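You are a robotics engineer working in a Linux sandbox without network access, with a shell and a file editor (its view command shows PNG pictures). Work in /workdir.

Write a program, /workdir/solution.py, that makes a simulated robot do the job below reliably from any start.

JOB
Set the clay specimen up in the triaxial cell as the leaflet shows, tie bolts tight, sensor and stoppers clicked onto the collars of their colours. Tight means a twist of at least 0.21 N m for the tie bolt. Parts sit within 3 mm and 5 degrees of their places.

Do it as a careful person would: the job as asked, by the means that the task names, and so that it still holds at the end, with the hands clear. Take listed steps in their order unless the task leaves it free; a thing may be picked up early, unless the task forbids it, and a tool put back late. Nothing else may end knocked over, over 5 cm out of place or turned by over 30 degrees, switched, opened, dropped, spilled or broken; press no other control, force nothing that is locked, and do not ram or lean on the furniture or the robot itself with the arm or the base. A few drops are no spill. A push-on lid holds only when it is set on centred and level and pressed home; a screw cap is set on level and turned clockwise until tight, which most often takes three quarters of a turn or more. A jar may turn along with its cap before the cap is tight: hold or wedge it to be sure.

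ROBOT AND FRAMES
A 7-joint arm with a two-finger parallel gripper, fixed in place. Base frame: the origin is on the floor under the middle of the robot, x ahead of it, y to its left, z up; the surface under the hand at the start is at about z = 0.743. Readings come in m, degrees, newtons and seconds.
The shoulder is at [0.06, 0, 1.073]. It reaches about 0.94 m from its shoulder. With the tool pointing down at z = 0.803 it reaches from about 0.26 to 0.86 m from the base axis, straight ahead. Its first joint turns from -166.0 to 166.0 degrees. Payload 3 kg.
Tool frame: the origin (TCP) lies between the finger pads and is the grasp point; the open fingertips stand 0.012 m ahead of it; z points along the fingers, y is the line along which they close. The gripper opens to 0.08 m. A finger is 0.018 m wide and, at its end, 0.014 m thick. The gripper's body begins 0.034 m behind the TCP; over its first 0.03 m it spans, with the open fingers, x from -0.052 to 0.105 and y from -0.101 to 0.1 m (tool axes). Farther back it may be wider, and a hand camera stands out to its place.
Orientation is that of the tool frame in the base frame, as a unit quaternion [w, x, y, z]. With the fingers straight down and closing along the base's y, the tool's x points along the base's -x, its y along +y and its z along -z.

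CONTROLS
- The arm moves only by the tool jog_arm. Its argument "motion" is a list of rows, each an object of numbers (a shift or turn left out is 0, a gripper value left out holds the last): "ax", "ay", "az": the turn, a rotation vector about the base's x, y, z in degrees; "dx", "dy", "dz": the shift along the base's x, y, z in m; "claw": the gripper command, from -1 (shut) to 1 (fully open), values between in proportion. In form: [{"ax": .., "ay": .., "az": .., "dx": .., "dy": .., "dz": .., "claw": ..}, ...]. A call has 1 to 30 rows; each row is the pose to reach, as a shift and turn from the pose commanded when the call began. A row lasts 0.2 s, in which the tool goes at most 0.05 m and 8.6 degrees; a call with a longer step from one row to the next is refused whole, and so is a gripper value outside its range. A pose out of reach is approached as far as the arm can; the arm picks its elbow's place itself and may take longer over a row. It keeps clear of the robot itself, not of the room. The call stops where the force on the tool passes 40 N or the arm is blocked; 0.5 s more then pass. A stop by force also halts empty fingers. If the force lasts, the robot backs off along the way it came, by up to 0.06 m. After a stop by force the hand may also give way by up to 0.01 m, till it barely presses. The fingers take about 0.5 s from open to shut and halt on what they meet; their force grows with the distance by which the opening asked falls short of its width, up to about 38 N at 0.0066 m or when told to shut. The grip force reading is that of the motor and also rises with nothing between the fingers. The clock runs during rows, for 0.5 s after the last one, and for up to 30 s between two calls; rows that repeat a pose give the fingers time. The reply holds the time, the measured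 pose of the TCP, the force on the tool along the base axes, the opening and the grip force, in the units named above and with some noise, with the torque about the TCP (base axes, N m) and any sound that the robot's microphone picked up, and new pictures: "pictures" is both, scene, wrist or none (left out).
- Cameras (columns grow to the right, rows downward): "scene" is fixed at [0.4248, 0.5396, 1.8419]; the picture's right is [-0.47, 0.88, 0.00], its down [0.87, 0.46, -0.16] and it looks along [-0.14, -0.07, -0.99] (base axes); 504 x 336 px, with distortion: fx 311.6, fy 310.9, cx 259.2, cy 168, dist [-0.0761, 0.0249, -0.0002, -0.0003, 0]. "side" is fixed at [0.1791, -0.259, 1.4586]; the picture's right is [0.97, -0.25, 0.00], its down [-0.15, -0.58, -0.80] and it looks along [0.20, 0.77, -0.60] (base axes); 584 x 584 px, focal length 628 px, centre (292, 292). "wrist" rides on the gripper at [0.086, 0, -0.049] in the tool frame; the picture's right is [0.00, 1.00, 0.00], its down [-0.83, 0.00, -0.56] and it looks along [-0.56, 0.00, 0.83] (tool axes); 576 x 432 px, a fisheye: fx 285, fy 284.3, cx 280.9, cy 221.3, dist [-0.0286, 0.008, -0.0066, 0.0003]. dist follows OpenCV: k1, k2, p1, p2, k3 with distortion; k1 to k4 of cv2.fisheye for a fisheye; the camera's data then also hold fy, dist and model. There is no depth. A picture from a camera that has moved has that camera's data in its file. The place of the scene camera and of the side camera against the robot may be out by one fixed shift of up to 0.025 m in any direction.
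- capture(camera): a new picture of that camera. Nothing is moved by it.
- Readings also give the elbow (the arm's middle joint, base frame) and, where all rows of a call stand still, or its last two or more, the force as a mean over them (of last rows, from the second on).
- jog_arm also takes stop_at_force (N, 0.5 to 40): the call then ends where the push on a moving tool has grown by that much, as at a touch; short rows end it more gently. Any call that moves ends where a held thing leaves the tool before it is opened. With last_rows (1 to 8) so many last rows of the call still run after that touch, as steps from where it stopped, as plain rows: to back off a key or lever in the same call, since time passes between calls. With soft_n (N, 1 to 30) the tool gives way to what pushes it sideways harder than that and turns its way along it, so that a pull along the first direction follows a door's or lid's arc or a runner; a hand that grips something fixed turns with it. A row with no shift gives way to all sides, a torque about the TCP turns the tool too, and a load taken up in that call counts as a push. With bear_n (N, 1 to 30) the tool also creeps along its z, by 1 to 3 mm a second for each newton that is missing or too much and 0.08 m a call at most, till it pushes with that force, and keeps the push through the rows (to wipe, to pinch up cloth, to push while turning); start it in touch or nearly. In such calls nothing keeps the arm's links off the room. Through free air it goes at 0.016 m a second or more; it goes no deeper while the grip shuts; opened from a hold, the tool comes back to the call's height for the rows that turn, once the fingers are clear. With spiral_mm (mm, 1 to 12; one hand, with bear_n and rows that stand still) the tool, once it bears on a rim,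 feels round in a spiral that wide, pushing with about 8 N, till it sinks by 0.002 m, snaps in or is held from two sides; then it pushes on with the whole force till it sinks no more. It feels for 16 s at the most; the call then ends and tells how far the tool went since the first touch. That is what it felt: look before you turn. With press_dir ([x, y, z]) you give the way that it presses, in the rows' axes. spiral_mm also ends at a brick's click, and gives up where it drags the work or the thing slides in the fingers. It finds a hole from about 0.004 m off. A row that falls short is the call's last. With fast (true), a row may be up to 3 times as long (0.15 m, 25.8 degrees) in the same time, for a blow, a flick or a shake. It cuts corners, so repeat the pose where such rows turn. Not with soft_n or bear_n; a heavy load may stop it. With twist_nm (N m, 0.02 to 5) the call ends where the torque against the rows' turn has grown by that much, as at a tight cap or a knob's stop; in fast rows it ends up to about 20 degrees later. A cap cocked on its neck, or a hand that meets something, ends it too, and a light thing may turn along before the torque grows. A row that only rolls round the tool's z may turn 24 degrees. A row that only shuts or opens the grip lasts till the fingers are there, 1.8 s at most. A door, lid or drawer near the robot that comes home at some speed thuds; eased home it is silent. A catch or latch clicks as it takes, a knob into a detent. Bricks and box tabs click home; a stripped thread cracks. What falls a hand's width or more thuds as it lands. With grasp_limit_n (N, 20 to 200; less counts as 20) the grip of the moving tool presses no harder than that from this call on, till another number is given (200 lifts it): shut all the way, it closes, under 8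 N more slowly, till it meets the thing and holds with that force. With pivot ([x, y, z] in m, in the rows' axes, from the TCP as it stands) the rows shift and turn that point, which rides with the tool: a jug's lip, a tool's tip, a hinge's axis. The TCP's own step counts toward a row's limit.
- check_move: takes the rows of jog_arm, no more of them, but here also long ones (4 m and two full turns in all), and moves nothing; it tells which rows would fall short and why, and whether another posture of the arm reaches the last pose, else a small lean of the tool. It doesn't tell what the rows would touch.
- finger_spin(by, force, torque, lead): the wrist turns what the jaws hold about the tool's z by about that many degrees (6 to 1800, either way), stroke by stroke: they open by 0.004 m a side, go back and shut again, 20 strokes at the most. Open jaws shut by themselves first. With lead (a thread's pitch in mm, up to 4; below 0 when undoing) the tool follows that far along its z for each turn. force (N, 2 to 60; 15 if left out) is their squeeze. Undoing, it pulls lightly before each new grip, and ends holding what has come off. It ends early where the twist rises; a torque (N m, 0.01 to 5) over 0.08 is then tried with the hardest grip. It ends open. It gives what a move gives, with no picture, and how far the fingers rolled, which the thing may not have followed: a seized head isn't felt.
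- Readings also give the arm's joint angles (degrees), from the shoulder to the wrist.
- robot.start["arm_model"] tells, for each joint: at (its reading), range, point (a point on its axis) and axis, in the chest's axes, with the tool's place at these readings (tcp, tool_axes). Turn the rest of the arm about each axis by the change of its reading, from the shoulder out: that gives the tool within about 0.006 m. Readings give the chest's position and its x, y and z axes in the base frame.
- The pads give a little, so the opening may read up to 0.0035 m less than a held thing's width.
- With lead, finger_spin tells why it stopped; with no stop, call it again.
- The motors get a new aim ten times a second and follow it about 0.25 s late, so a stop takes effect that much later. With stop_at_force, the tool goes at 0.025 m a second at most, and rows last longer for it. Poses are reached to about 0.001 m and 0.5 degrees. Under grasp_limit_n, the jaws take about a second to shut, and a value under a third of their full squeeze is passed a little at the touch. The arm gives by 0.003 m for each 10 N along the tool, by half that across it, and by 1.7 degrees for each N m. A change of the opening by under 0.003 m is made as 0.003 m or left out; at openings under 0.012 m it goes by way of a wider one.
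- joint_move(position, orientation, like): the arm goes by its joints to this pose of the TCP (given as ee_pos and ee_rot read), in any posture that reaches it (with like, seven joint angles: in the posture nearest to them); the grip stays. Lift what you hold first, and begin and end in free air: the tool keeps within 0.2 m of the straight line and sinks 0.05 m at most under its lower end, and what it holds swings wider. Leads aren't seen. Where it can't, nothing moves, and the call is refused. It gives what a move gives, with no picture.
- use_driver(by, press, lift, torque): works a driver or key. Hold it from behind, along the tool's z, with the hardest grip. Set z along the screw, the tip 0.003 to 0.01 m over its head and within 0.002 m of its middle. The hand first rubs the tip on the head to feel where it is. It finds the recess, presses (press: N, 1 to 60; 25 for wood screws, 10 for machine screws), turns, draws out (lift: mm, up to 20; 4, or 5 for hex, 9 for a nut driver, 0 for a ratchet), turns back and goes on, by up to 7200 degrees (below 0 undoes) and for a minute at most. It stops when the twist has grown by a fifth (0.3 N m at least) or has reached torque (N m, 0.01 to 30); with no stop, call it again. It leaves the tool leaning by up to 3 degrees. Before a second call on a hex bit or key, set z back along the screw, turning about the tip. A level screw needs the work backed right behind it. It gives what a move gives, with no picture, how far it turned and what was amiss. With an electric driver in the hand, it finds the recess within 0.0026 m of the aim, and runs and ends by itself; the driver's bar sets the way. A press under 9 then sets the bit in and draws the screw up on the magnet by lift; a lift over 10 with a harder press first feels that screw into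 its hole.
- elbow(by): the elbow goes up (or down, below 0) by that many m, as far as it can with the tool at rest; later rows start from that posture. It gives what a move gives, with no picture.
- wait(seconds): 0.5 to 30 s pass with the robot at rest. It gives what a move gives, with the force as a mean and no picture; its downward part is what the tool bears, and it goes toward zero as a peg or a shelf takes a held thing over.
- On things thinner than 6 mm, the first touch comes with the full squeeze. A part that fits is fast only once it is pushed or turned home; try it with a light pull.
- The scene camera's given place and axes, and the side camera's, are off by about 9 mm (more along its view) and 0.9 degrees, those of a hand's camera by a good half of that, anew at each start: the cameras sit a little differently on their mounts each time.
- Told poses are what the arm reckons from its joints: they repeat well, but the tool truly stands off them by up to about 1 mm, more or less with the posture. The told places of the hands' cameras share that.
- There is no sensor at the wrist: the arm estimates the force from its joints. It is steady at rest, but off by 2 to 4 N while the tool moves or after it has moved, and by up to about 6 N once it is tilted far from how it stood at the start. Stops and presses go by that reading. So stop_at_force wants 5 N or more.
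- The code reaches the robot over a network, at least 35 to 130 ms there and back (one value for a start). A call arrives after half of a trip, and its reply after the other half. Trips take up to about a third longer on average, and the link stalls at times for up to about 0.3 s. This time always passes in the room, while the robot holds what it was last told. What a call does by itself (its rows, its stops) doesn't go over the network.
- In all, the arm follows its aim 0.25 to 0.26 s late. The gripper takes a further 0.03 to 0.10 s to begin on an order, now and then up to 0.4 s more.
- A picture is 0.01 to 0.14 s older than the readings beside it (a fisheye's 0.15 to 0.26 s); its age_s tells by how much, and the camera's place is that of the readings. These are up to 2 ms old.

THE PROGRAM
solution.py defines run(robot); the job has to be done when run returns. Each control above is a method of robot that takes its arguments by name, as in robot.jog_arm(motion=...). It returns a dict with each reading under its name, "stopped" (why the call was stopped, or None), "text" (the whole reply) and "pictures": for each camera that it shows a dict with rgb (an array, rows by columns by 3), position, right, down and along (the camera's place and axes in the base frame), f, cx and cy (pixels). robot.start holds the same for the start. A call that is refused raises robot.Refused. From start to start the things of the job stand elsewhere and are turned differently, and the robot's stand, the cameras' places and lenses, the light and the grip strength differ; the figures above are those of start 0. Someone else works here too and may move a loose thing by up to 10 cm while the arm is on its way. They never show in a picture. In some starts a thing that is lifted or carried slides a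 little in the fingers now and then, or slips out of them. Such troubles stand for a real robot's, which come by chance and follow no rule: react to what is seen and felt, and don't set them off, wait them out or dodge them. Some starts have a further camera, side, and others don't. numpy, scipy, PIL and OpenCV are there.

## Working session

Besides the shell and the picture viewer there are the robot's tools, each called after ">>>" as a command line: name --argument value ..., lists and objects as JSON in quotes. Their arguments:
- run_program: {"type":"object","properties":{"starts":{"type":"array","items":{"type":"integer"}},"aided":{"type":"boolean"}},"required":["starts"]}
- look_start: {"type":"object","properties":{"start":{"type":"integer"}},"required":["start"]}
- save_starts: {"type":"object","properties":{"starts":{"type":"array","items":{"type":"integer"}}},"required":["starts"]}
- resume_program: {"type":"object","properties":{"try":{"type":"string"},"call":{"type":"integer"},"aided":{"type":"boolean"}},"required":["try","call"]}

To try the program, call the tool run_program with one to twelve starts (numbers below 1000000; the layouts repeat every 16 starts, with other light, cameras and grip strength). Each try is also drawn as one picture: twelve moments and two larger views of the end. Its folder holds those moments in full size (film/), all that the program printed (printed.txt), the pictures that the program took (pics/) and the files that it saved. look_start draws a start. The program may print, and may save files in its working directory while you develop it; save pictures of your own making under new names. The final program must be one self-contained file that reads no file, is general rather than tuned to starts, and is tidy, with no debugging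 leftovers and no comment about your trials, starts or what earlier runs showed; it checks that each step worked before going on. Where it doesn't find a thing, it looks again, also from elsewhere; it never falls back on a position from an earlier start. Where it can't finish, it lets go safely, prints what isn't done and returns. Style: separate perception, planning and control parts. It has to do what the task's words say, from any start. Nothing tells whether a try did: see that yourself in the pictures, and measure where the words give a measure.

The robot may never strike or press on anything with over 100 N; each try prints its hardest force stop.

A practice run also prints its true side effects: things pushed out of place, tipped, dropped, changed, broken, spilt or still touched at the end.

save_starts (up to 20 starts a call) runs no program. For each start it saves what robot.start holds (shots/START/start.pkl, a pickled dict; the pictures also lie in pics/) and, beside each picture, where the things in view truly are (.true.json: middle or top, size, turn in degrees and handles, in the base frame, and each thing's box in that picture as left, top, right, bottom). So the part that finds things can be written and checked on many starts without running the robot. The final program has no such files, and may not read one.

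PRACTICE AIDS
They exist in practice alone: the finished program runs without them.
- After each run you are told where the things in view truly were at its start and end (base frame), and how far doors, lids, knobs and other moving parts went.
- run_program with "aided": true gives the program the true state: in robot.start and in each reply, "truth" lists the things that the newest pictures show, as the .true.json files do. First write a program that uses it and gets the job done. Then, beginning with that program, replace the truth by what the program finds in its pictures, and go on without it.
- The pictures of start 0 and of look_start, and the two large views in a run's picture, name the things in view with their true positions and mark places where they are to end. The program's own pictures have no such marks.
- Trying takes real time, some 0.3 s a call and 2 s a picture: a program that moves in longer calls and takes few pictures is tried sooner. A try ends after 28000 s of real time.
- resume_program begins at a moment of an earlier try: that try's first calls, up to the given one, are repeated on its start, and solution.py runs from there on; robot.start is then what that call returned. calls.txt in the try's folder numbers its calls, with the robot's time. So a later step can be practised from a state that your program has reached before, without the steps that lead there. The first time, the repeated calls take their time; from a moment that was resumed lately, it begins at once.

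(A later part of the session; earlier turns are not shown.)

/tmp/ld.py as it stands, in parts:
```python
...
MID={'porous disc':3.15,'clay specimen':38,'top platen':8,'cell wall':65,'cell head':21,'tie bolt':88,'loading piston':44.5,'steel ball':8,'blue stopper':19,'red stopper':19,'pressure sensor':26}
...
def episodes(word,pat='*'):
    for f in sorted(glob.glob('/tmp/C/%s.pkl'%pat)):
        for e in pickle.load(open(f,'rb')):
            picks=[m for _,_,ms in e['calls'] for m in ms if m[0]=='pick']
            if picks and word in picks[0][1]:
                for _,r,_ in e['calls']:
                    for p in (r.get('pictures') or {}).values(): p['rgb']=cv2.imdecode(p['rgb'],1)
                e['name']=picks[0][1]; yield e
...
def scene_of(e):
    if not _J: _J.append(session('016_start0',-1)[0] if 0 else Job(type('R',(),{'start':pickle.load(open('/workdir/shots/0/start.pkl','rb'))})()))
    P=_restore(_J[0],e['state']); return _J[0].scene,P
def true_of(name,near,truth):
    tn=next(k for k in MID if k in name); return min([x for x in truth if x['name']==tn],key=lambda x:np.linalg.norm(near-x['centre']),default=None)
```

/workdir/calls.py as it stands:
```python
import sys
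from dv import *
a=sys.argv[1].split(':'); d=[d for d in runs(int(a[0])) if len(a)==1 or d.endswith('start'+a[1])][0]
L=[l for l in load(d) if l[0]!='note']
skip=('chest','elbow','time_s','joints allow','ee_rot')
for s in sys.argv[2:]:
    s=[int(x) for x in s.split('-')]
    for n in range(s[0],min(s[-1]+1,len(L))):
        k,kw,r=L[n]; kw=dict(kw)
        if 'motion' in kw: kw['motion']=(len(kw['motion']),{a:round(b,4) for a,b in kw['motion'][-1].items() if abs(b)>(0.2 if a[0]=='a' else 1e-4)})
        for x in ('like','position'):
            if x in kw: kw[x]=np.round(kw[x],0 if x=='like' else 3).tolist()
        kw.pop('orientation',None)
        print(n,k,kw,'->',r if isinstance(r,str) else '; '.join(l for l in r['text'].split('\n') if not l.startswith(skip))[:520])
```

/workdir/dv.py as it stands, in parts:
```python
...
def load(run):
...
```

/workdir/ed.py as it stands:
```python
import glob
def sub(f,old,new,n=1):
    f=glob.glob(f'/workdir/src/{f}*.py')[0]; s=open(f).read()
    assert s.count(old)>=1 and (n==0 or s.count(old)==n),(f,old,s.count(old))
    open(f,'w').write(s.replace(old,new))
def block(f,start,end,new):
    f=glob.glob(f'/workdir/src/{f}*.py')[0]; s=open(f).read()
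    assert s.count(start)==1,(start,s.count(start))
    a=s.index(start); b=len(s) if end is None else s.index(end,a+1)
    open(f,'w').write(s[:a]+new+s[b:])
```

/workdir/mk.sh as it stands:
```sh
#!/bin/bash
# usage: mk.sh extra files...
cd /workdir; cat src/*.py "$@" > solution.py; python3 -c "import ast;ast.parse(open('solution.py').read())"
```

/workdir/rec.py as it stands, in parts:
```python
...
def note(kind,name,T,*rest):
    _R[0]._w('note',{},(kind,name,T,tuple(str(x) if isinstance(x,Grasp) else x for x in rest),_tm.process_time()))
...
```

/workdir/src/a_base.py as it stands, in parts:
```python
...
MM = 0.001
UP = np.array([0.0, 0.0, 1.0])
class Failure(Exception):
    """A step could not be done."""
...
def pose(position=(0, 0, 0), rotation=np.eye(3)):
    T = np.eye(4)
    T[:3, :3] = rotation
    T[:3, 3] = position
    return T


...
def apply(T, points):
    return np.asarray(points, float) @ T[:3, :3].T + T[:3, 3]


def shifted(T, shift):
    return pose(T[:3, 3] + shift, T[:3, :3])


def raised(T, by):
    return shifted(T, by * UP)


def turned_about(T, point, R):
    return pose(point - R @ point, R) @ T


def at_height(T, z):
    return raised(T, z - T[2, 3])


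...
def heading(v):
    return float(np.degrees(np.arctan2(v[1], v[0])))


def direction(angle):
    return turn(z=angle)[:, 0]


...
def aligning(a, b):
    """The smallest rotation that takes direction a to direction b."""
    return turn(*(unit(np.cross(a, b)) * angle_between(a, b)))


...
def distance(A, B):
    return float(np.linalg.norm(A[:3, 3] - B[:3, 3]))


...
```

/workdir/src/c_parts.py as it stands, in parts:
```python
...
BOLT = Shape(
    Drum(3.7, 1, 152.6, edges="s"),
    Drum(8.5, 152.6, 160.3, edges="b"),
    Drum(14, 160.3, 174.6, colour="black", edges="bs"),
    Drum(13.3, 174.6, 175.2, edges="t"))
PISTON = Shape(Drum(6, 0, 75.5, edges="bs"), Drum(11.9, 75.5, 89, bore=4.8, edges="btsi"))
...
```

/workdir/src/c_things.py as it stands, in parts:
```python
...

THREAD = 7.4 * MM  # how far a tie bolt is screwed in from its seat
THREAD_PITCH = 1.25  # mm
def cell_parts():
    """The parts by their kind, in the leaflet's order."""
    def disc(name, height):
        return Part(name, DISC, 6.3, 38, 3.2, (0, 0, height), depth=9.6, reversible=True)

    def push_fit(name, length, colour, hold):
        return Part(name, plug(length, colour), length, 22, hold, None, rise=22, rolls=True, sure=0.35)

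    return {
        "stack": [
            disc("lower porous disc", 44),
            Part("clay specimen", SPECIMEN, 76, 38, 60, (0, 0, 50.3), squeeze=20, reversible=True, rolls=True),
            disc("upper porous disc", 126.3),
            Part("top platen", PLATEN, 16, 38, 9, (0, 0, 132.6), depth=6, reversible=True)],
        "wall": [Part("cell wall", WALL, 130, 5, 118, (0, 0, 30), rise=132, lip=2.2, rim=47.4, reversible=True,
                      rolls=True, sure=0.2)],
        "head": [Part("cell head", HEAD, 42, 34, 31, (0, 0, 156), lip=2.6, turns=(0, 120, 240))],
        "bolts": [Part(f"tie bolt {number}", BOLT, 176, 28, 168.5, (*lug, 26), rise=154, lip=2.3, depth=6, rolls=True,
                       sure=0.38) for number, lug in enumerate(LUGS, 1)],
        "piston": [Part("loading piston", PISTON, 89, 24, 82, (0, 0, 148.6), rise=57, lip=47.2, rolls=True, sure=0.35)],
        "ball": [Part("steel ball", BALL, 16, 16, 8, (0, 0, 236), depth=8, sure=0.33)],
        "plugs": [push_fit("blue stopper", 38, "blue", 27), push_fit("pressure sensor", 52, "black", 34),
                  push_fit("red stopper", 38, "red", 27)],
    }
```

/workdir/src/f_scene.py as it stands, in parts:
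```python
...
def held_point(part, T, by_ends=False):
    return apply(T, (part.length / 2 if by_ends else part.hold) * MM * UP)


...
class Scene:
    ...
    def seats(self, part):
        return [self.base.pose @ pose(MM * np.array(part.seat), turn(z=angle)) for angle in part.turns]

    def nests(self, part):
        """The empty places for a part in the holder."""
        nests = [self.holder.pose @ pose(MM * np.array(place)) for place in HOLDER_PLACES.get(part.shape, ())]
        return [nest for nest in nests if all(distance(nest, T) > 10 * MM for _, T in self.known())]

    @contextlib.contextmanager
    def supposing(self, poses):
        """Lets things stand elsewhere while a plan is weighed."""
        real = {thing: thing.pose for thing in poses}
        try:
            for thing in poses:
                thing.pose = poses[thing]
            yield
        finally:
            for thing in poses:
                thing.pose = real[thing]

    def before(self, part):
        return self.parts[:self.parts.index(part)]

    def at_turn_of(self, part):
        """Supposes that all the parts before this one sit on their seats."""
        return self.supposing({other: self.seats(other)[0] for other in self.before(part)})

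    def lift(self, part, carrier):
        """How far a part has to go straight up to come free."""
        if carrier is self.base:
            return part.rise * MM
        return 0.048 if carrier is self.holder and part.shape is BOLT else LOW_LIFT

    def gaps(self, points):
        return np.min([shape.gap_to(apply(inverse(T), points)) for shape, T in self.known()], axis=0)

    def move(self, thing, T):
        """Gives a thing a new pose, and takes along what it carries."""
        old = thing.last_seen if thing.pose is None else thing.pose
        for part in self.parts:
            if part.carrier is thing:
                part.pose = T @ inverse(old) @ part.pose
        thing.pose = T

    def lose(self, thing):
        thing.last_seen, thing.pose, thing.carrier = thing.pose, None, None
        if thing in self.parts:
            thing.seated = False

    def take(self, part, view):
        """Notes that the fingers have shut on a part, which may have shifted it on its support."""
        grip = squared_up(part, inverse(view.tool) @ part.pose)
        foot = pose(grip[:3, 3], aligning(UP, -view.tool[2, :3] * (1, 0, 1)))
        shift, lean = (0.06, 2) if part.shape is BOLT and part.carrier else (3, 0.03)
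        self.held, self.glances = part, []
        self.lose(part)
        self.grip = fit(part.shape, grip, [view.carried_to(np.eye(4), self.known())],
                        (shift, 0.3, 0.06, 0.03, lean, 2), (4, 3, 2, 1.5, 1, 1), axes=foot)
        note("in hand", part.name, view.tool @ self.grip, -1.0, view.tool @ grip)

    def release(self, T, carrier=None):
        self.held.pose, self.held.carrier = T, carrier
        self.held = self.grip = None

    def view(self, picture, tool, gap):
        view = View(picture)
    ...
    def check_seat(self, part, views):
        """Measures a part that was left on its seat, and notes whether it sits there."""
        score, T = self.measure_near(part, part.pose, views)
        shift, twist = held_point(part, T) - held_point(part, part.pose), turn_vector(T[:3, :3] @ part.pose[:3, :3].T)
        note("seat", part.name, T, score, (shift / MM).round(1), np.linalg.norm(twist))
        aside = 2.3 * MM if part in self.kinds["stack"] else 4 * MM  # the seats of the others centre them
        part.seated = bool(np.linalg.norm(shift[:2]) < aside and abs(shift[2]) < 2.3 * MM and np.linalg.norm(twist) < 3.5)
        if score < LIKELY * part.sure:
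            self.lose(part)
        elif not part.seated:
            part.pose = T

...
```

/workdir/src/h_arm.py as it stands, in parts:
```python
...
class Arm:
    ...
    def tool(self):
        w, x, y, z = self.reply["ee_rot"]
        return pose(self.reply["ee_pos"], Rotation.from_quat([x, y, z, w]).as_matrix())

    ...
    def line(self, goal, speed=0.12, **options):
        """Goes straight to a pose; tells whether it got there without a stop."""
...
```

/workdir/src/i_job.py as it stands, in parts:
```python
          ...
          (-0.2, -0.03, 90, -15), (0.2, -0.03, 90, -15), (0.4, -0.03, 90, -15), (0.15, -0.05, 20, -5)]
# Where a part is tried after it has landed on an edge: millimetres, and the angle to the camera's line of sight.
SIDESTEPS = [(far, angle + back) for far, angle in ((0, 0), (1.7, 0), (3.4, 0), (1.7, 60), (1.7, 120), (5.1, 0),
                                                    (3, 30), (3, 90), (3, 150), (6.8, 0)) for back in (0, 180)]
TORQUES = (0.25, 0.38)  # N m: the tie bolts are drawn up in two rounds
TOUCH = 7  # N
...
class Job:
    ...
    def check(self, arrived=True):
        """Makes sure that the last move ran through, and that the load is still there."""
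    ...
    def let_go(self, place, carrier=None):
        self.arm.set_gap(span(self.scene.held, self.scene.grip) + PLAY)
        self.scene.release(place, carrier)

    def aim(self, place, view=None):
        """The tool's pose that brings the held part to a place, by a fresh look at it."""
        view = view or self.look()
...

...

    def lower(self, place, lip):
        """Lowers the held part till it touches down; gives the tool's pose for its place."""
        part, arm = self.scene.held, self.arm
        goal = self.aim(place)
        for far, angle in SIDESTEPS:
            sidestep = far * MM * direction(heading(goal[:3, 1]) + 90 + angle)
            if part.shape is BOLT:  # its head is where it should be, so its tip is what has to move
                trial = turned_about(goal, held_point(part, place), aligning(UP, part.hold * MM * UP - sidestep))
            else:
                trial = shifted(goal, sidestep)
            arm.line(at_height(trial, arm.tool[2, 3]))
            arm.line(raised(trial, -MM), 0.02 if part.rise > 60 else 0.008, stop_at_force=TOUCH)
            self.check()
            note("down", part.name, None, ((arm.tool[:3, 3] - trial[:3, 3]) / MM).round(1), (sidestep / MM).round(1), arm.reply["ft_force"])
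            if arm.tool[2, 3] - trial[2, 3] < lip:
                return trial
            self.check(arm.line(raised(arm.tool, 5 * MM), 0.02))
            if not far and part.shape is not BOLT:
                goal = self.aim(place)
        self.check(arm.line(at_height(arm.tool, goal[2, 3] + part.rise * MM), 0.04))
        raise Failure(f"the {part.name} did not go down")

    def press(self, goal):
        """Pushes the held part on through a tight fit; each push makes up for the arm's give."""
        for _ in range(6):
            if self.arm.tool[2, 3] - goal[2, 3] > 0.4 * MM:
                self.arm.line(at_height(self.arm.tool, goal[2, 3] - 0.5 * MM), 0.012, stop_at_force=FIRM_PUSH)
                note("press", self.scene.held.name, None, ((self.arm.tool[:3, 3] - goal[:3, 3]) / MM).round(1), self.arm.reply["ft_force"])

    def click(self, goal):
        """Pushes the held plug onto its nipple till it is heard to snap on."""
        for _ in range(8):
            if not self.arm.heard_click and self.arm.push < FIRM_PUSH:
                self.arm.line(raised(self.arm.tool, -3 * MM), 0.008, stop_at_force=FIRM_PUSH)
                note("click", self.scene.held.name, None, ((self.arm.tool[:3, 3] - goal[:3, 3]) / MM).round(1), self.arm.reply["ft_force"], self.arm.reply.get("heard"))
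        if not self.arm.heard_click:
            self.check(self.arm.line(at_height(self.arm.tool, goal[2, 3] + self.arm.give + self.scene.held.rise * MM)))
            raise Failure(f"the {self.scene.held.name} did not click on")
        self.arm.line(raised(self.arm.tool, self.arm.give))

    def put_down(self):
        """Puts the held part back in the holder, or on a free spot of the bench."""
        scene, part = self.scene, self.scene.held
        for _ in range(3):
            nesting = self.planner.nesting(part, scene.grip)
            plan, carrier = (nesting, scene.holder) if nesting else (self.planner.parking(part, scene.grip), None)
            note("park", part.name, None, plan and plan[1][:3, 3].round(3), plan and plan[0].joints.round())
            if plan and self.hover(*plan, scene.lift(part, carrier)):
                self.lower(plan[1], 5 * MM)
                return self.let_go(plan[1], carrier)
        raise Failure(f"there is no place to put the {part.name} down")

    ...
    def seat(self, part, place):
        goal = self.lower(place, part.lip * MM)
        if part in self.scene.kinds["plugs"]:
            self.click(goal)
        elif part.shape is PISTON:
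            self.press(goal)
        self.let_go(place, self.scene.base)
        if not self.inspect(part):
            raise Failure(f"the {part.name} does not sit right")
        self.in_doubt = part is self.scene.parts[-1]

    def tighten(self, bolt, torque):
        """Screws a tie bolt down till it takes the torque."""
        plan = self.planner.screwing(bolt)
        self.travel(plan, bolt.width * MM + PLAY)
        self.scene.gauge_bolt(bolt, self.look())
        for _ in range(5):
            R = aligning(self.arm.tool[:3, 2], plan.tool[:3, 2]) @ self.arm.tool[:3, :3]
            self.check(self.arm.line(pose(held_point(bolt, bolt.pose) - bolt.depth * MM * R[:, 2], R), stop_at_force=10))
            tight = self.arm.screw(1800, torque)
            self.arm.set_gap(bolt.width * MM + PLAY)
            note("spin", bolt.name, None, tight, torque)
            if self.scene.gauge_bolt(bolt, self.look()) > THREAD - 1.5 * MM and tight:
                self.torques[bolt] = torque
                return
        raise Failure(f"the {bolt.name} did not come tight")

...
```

```bash
cd /workdir && cat > /tmp/t5.py <<'EOF'
exec(open('/tmp/ld.py').read())
R=collections.defaultdict(list)
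for f in sorted(glob.glob('/tmp/C/*.pkl')):
    for e in pickle.load(open(f,'rb')):
        park=False
        for c,r,ms in e['calls']:
            for m in ms:
                if m[0]=='park': park=True
                if m[0]=='down' and not park: R[next(k for k in MID if k in m[1])].append('%.1f%s'%(m[3][0][2]+max(m[3][2][2],0)*.25,'s' if r['stopped'] else ''))
for k,v in R.items(): print(k,' '.join(v))
EOF
python3 /tmp/t5.py; python3 calls.py 21:6 291-292 | cut -c1-900
```

```text
porous disc 2.0 1.7 1.7 1.6 1.9 1.8 1.4 1.9 1.4s 2.5 1.1s 1.8 1.9 2.4 0.6 2.0 1.2 1.9 1.4 2.0 2.0 3.3 1.7 2.5
clay specimen 1.1 1.4 0.1 1.2 1.2 1.4 1.0 0.4 0.8 1.3 1.8 1.4
top platen 1.5 1.6 1.8 1.8 1.8 2.3 2.6 1.2 1.6 1.3 1.6 1.7
cell wall 0.2 1.2 0.7 0.1 0.0 1.1 0.1 -0.1 0.1 0.5 1.1
cell head 0.8 0.9 1.1 1.3s 1.1 1.1 0.9 1.0 0.9 0.9s 1.2
tie bolt 0.7s 0.2s 0.1s 0.7s 0.6 0.0s -0.5 0.6s -0.4s 0.9 -1.4s 2.9 2.8s 1.0 -0.2 4.0 4.8 4.3 3.8 2.5s -1.1 146.2s 146.5s -0.5s 145.9s 146.0s 145.4s 145.7s -0.8 0.3 5.0s 0.7s 146.1s 145.9s 145.7s 145.7s -1.3s 145.9s -0.5s 3.3 -0.8 1.8 2.1 -0.3s 146.0s 145.8s 145.7s 146.1s -0.7s -0.5s 0.6s 0.1s -0.2s
loading piston 45.0s 44.8s 38.1s 44.5s 44.1s
steel ball 3.4s 3.8s 4.5 3.3s 3.5s 3.5s 3.2s 3.7 2.6s 3.1s 3.3s 3.4s 3.1s 2.5 1.5 0.3 1.6 2.8
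blue stopper 14.4s 14.4s 13.1s 14.1s 14.3s 14.6s 14.6s 12.9s 14.4s 14.6s 14.6s 14.4s 14.4s 2.4s 2.8 1.7s 1.6s 2.5s
pressure sensor 1.7s 1.9s 1.6s 2.7s 3.1
red stopper 1.9s 2.3s 1.4s 3.4s 2.5s
291 jog_arm {'motion': (30, {'dx': 0.0001, 'dy': -0.0005, 'dz': -0.117, 'ay': 0.2459}), 'stop_at_force': 7} -> ee_pos: [0.6952, -0.2852, 0.9869]; ft_force: [-1.0, -0.3, 2.1]; wrist_torque: [0.1, -0.07, 0.11]; finger_gap: 0.0273; gripper_force: 24.0; joint angles: [-24.6, 31.5, 0.6, 85.9, -0.6, 64.4, -144.1]
292 jog_arm {'motion': (9, {'dy': -0.0001, 'dz': -0.0351}), 'stop_at_force': 7} -> ee_pos: [0.6951, -0.2852, 0.9551]; ft_force: [-2.8, 0.2, 5.9]; wrist_torque: [0.25, -0.06, 0.14]; finger_gap: 0.0273; gripper_force: 23.9; joint angles: [-24.7, 33.4, 0.7, 87.7, -0.7, 60.7, -144.0]
```

```bash
cd /workdir && cat > /tmp/t6.py <<'EOF'
exec(open('/tmp/ld.py').read())
for pat,lo,hi in (('021_start6',284,299),('021_start6',350,362),('021_start3',290,303),('021_start0',260,280)):
  for e in episodes('bolt',pat):
    S,P=scene_of(e); part=P[e['name']]; seat=S.seats(part)[0]
    for c,r,ms in e['calls']:
        if lo<=c<=hi:
            x=r.get('truth') and true_of(part.name,apply(seat,[0,0,.15]),r['truth']); b=r.get('truth') and [t for t in r['truth'] if t['name']=='cell base']
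            print(pat,c,'tcp',((np.array(r['ee_pos'])-apply(seat,[0,0,.1745]))/MM).round(1),r['ft_force'],r['finger_gap'],x and (((np.array(x['centre'])-apply(seat,[0,0,.088]))/MM).round(1),x['tilt']),[m[0] for m in ms if m[0] in('down','seat')])
EOF
python3 /tmp/t6.py | sed 's/array//; s/021_start//'
```

```text
6 284 tcp [ -0.3  -0.9 175.4] [0.3, 0.4, -0.1] 0.0273 (([  0.7,  -3.1, 173.9]), 0) []
6 285 tcp [ -0.2  -0.9 175.2] [-0.2, 0.2, -0.3] 0.0273 (([  0.7,  -3.1, 173.9]), 0) []
6 286 tcp [  1.5  -2.  160.4] [-0.4, 0.9, -0.4] 0.0273 (([  0.7,  -3.1, 158.9]), 1) []
6 287 tcp [  1.5  -2.1 160.2] [-0.4, 0.9, -0.6] 0.0273 (([  0.7,  -3.1, 158.9]), 1) []
6 288 tcp [  0.9  -2.9 154.1] [-0.1, -0.2, -0.4] 0.0273 (([ -0.3,  -4.1, 152.9]), 1) []
6 289 tcp [  1.   -2.9 153.9] [-0.1, -0.2, -0.4] 0.0273 (([ -0.3,  -4.1, 152.9]), 1) []
6 290 tcp [  1.3  -1.9 153.7] [0.9, -0.1, -0.1] 0.0273 (([  0.7,  -4.1, 152.9]), 0) []
6 291 tcp [ 1.9 -2.3 36.3] [-1.0, -0.3, 2.1] 0.0273 (([-1.3, -1.1, 34.9]), 3) []
6 292 tcp [ 1.8 -2.3  4.5] [-2.8, 0.2, 5.9] 0.0273 (([-2.3, -0.1,  3.9]), 4) ['down']
6 293 tcp [ 1.8 -2.3  4.5] [-1.2, -0.9, 2.4] 0.0404 (([-2.3, -0.1,  3.9]), 4) []
6 294 tcp [ 1.9 -2.9 42. ] [-0.4, -0.9, 1.8] 0.0404 (([-2.3, -0.1,  3.9]), 4) []
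6 295 tcp [ 1.7 -2.9 41.2] [0.6, -0.8, 2.3] 0.08 (([-2.3, -0.1,  3.9]), 4) []
6 296 tcp [-3.4 13.3 89.2] [2.8, 0.8, 1.6] 0.08 (([-2.3, -0.1,  3.9]), 4) []
6 297 tcp [-3.4 13.4 89.1] [2.8, 0.7, 1.6] 0.08 (([-2.3, -0.1,  3.9]), 4) []
6 298 tcp [-13.4  -2.8  88.9] [-0.7, 1.5, 0.7] 0.08 (([-2.3, -0.1,  3.9]), 4) []
6 299 tcp [-13.4  -2.8  88.8] [-0.8, 1.5, 0.8] 0.08 (([-2.3, -0.1,  3.9]), 4) ['seat']
6 350 tcp [  0.1  -3.4 159.7] [0.6, 0.9, 1.2] 0.0273 (([ -0.2,  -4.3, 158.9]), 1) []
6 351 tcp [  1.2  -4.4 153.6] [-0.7, 0.7, 0.4] 0.0273 (([  0.8,  -5.3, 152.9]), 1) []
6 352 tcp [  1.2  -4.4 153.8] [-0.6, 0.7, 0.3] 0.0273 (([  0.8,  -5.3, 152.9]), 1) []
6 353 tcp [  0.9  -3.1 153.5] [0.3, 0.0, 1.0] 0.0273 (([ -0.2,  -4.3, 152.9]), 1) []
6 354 tcp [ 0.9 -3.9 33.2] [0.3, -1.4, 1.1] 0.0273 (([-2.2, -1.3, 32.9]), 4) []
6 355 tcp [ 0.9 -3.5  3.4] [-0.2, 3.2, 4.9] 0.0273 (([-3.2,  2.7,  2.9]), 6) ['down']
6 356 tcp [ 0.8 -3.4  3.4] [1.3, 1.3, 1.3] 0.0404 (([-3.2,  2.7,  2.9]), 6) []
6 357 tcp [ 0.6 -4.1 42.7] [0.1, 0.5, 0.7] 0.0404 (([-3.2,  2.7,  2.9]), 6) []
6 358 tcp [ 0.7 -4.2 42.6] [0.5, 1.1, 0.4] 0.08 (([-3.2,  2.7,  2.9]), 6) []
6 359 tcp [-4.  13.3 88.7] [-0.8, -0.7, 0.5] 0.08 (([-3.2,  2.7,  2.9]), 6) []
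6 360 tcp [-4.  13.2 88.6] [-0.8, -0.8, 0.5] 0.08 (([-3.2,  2.7,  2.9]), 6) []
6 361 tcp [-12.9  -3.1  89. ] [2.0, -0.6, 1.7] 0.08 (([-3.2,  2.7,  2.9]), 6) []
6 362 tcp [-12.8  -2.9  89.1] [2.0, -0.6, 1.7] 0.08 (([-3.2,  2.7,  2.9]), 6) ['seat']
3 290 tcp [  3.5   1.  160.5] [0.2, 1.1, -0.2] 0.0274 (([  4.2,   1.4, 160.5]), 0) []
3 291 tcp [  3.7   0.8 160.5] [0.1, 1.1, -0.3] 0.0274 (([  4.2,   1.4, 160.5]), 0) []
3 292 tcp [  3.    1.4 154. ] [-0.4, 1.9, -0.1] 0.0274 (([  2.2,   0.4, 153.5]), 1) []
3 293 tcp [  3.1   1.5 154.3] [-0.3, 1.9, -0.1] 0.0274 (([  3.2,   0.4, 153.5]), 1) []
3 294 tcp [  3.7   0.4 153.8] [-0.3, 2.0, 0.0] 0.0274 (([  3.2,   0.4, 153.5]), 1) []
3 295 tcp [ 3.5  0.2 34.4] [0.4, 2.1, 1.4] 0.0274 (([ 1.2, -0.6, 34.5]), 2) []
3 296 tcp [3.1 0.8 4.7] [-0.4, 0.5, 4.3] 0.0274 (([0.2, 0.4, 4.5]), 2) ['down']
3 297 tcp [3.1 0.7 4.7] [0.5, 1.3, 0.3] 0.0403 (([0.2, 0.4, 4.5]), 2) []
3 298 tcp [ 3.4  0.8 41.8] [0.4, 1.6, -2.7] 0.0403 (([0.2, 0.4, 4.5]), 2) []
3 299 tcp [ 3.4  0.7 41.9] [0.5, 1.5, -2.5] 0.08 (([0.2, 0.4, 4.5]), 2) []
3 300 tcp [-10.4   8.5  85.1] [0.4, 1.1, -0.4] 0.08 (([0.2, 0.4, 4.5]), 2) []
3 301 tcp [-10.4   8.5  85. ] [0.5, 1.2, -0.5] 0.08 (([0.2, 0.4, 4.5]), 2) []
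3 302 tcp [-8.2 -9.8 84.6] [0.2, 1.7, -0.7] 0.08 (([0.2, 0.4, 4.5]), 2) []
3 303 tcp [-8.2 -9.8 84.6] [0.3, 1.7, -0.8] 0.08 (([0.2, 0.4, 4.5]), 2) ['seat']
0 260 tcp [ 297.6 -133.1  143.6] [-0.2, -0.6, 0.7] 0.08 (([106.2,  18.5,   0.3]), 0) []
0 261 tcp [ 297.6 -133.1  143.6] [-0.2, -0.4, 0.8] 0.04 (([106.2,  18.5,   0.3]), 0) []
0 262 tcp [ 357.4 -153.2   24.4] [0.1, 0.2, -0.5] 0.04 (([106.2,  18.5,   0.3]), 0) []
0 263 tcp [ 357.3 -153.3   23.9] [0.7, -1.0, 0.6] 0.04 (([106.2,  18.5,   0.3]), 0) []
0 264 tcp [ 357.  -153.6  -16.3] [1.0, -0.3, 3.8] 0.04 (([106.2,  18.5,   0.3]), 0) []
0 265 tcp [ 356.9 -153.6  -16.1] [1.0, -0.6, 3.7] 0.04 (([106.2,  18.5,   0.3]), 0) []
0 266 tcp [ 357.5 -153.2  -16.3] [0.0, 0.1, 2.4] 0.04 (([106.2,  18.5,   0.3]), 0) []
0 267 tcp [ 357.6 -153.3  -16.3] [-0.1, 0.3, 3.2] 0.0273 (([106.2,  18.5,   0.3]), 0) []
0 268 tcp [ 357.6 -153.3  -16.3] [-0.2, 0.1, 3.2] 0.0273 (([106.2,  18.5,   0.3]), 0) []
0 269 tcp [ 357.6 -153.3   32.4] [-0.9, -0.1, -1.3] 0.0273 (([106.2,  18.5,   0.3]), 0) []
0 270 tcp [ 357.5 -153.3   31.9] [-1.2, -0.2, -1.3] 0.0273 (([106.2,  18.5,   0.3]), 0) []
0 271 tcp [ 357.4 -153.3   51.3] [-0.6, 0.2, -1.2] 0.0273 (([106.2,  18.5,   0.3]), 0) []
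0 272 tcp [ 357.6 -153.1   78.8] [-0.6, 0.0, 0.6] 0.0273 (([106.2,  18.5,   0.3]), 0) []
0 273 tcp [  1.7   0.  239. ] [-0.4, -0.6, 0.0] 0.0273 (([106.2,  18.5,   0.3]), 0) []
0 274 tcp [ -0.1   0.3 174.4] [1.2, -0.9, 1.1] 0.0273 (([  2.2,   1.5, 174.3]), 2) []
0 275 tcp [ -0.    0.4 174.3] [1.5, -1.0, 1.5] 0.0273 (([  3.2,   1.5, 174.3]), 2) []
0 276 tcp [ -0.9  -0.5 158.3] [-0.4, -0.6, 1.3] 0.0273 (([ -0.8,  -0.5, 158.3]), 0) []
0 277 tcp [ -0.8  -0.5 158.5] [-0.3, -0.5, 1.4] 0.0273 (([ -0.8,  -0.5, 158.3]), 0) []
0 278 tcp [ -1.9  -1.  151.9] [1.2, -1.4, 0.4] 0.0273 (([ -1.8,  -1.5, 152.3]), 0) []
0 279 tcp [ -1.9  -0.8 152.2] [1.3, -1.3, 0.6] 0.0273 (([ -1.8,  -1.5, 152.3]), 0) []
0 280 tcp [ -0.7  -0.4 151.6] [0.0, 0.1, 0.6] 0.027 (([ -0.8,  -0.5, 152.3]), 0) []
```

```bash
cd /workdir && cat > /tmp/e3.py <<'EOF'
import sys; sys.path.insert(0,'/workdir')
from ed import *
block('i_','# Where a part is tried after','TORQUES =','')
block('i_','    def lower(self, place, lip):','    def press(self','''    @contextlib.contextmanager
    def or_lift_out(self):
        """If what is done within fails, the hand goes back up to where it stands now."""
        height = self.arm.tool[2, 3] + 3 * MM
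        try:
            yield
        except Failure:
            self.arm.line(at_height(self.arm.tool, height + self.arm.give), 0.04)
            raise

    def touch_down(self, goal):
        """Goes over a pose and down to it; tells how far over it the held part touches."""
        arm = self.arm
        arm.line(at_height(goal, arm.tool[2, 3]))
        if distance(goal, arm.tool) < 0.06 or arm.line(raised(goal, 15 * MM), 0.02, stop_at_force=TOUCH):
            arm.line(raised(goal, -MM), 0.008, stop_at_force=TOUCH)
        self.check()
        note("down", self.scene.held.name, None, ((arm.tool[:3, 3] - goal[:3, 3]) / MM).round(1), bool(arm.stopped), arm.reply["ft_force"])
        return arm.tool[2, 3] - goal[2, 3]

    def feel_in(self, trials, lip, lift=5 * MM):
        """Lowers the hand to one pose after another till its load sinks in; gives that pose."""
        for trial in trials:
            if self.touch_down(trial) < lip:
                return trial
            self.check(self.arm.line(raised(self.arm.tool, lift), 0.04))
        raise Failure(f"the {self.scene.held.name} did not go down")

    def lower(self, place, lip):
        """Lowers the held part to its place; gives the tool's pose there."""
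        def trials():
            yield self.aim(place)
            goal = self.aim(place)
            yield from (shifted(goal, aside) for aside in sidesteps(goal))

        return self.feel_in(trials(), lip)

    def lower_bolt(self, place):
        """Feels the held bolt into the head's lug and then into the base's, whose top is first found by touch."""
        bolt, goal = self.scene.held, self.aim(place)
        trials = [raised(tipped(goal, place, bolt.hold * MM, 2 * aside), LUG_TO_LUG) for aside in sidesteps(goal)]
        goal = raised(self.feel_in(trials, 5 * MM), -LUG_TO_LUG)
        beside = tipped(goal, place, LUG_TO_LUG, 6 * MM * goal[:3, 1])
        error = self.touch_down(raised(beside, -HOLE_MOUTH)) - 2 * HOLE_MOUTH
        if not -3 * MM < error < 6 * MM:
            raise Failure(f"the {bolt.name} missed the base's lug")
        self.check(self.arm.line(raised(self.arm.tool, 5 * MM), 0.04))
        self.feel_in([shifted(goal, aside + error * UP) for aside in sidesteps(goal)], HOLE_MOUTH / 2, LUG_TO_LUG)

''')
sub('i_','''            self.check(self.arm.line(at_height(self.arm.tool, goal[2, 3] + self.arm.give + self.scene.held.rise * MM)))
''','')
sub('i_','''                self.lower(plan[1], 5 * MM)
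''','''                with self.or_lift_out():
                    self.lower(plan[1], 5 * MM)
''')
block('i_','        goal = self.lower(place, part.lip * MM)','        self.let_go(place, self.scene.base)','''        with self.or_lift_out():
            goal = self.lower_bolt(place) if part.shape is BOLT else self.lower(place, part.lip * MM)
            if part in self.scene.kinds["plugs"]:
                self.click(goal)
            elif part.shape is PISTON:
                self.press(goal)
''')
sub('i_','''            self.check(self.arm.line(pose(held_point(bolt, bolt.pose) - bolt.depth * MM * R[:, 2], R), stop_at_force=10))
''','''            goal = pose(held_point(bolt, bolt.pose) - bolt.depth * MM * R[:, 2], R)
            self.check(self.arm.line(goal, stop_at_force=10))
''')
sub('f_','''        aside = 2.3 * MM if part in self.kinds["stack"] else 4 * MM  # the seats of the others centre them
        part.seated = bool(np.linalg.norm(shift[:2]) < aside and abs(shift[2]) < 2.3 * MM and np.linalg.norm(twist) < 3.5)
''','''        aside = 2.3 * MM if part in self.kinds["stack"] else 4 * MM  # the seats of the others centre them
        part.seated = bool(np.hypot(*shift[:2]) < aside and abs(shift[2]) < 2.3 * MM and np.linalg.norm(twist) < 3.5)
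''')
sub('c_things','''THREAD = 7.4''','''LUG_TO_LUG = 132 * MM  # how far over its seat a tie bolt has its tip in the head's lug
HOLE_MOUTH = 4 * MM  # how far it sinks into the base's lug before it is turned
THREAD = 7.4''')
sub('c_things','how far a tie bolt is screwed in from its seat','how far it is screwed in from there')
sub('c_things','rise=154, lip=2.3, ','rise=154, ')
open('/workdir/src/g_plan.py','a').write('''def sidesteps(tool):
    """The shifts at which to try a part that lands on an edge. Most lie along the camera's line of sight."""
    steps = (1.7, 0), (3.4, 0), (1.7, 60), (1.7, 120), (5.1, 0), (3, 30), (3, 90), (3, 150)
    return [np.zeros(3)] + [far * MM * direction(heading(tool[:3, 1]) + angle + side)
                            for far, angle in steps for side in (90, -90)]


def tipped(tool, place, pivot, aside):
    """The tool's pose, turned about a point that far over the place, till its load's foot stands aside."""
    return turned_about(tool, apply(place, pivot * UP), aligning(UP, pivot * UP - aside))


''')
EOF
python3 /tmp/e3.py && ./mk.sh rec.py && python3 /tmp/lint.py
```

```text
undefined STATE 2217
```

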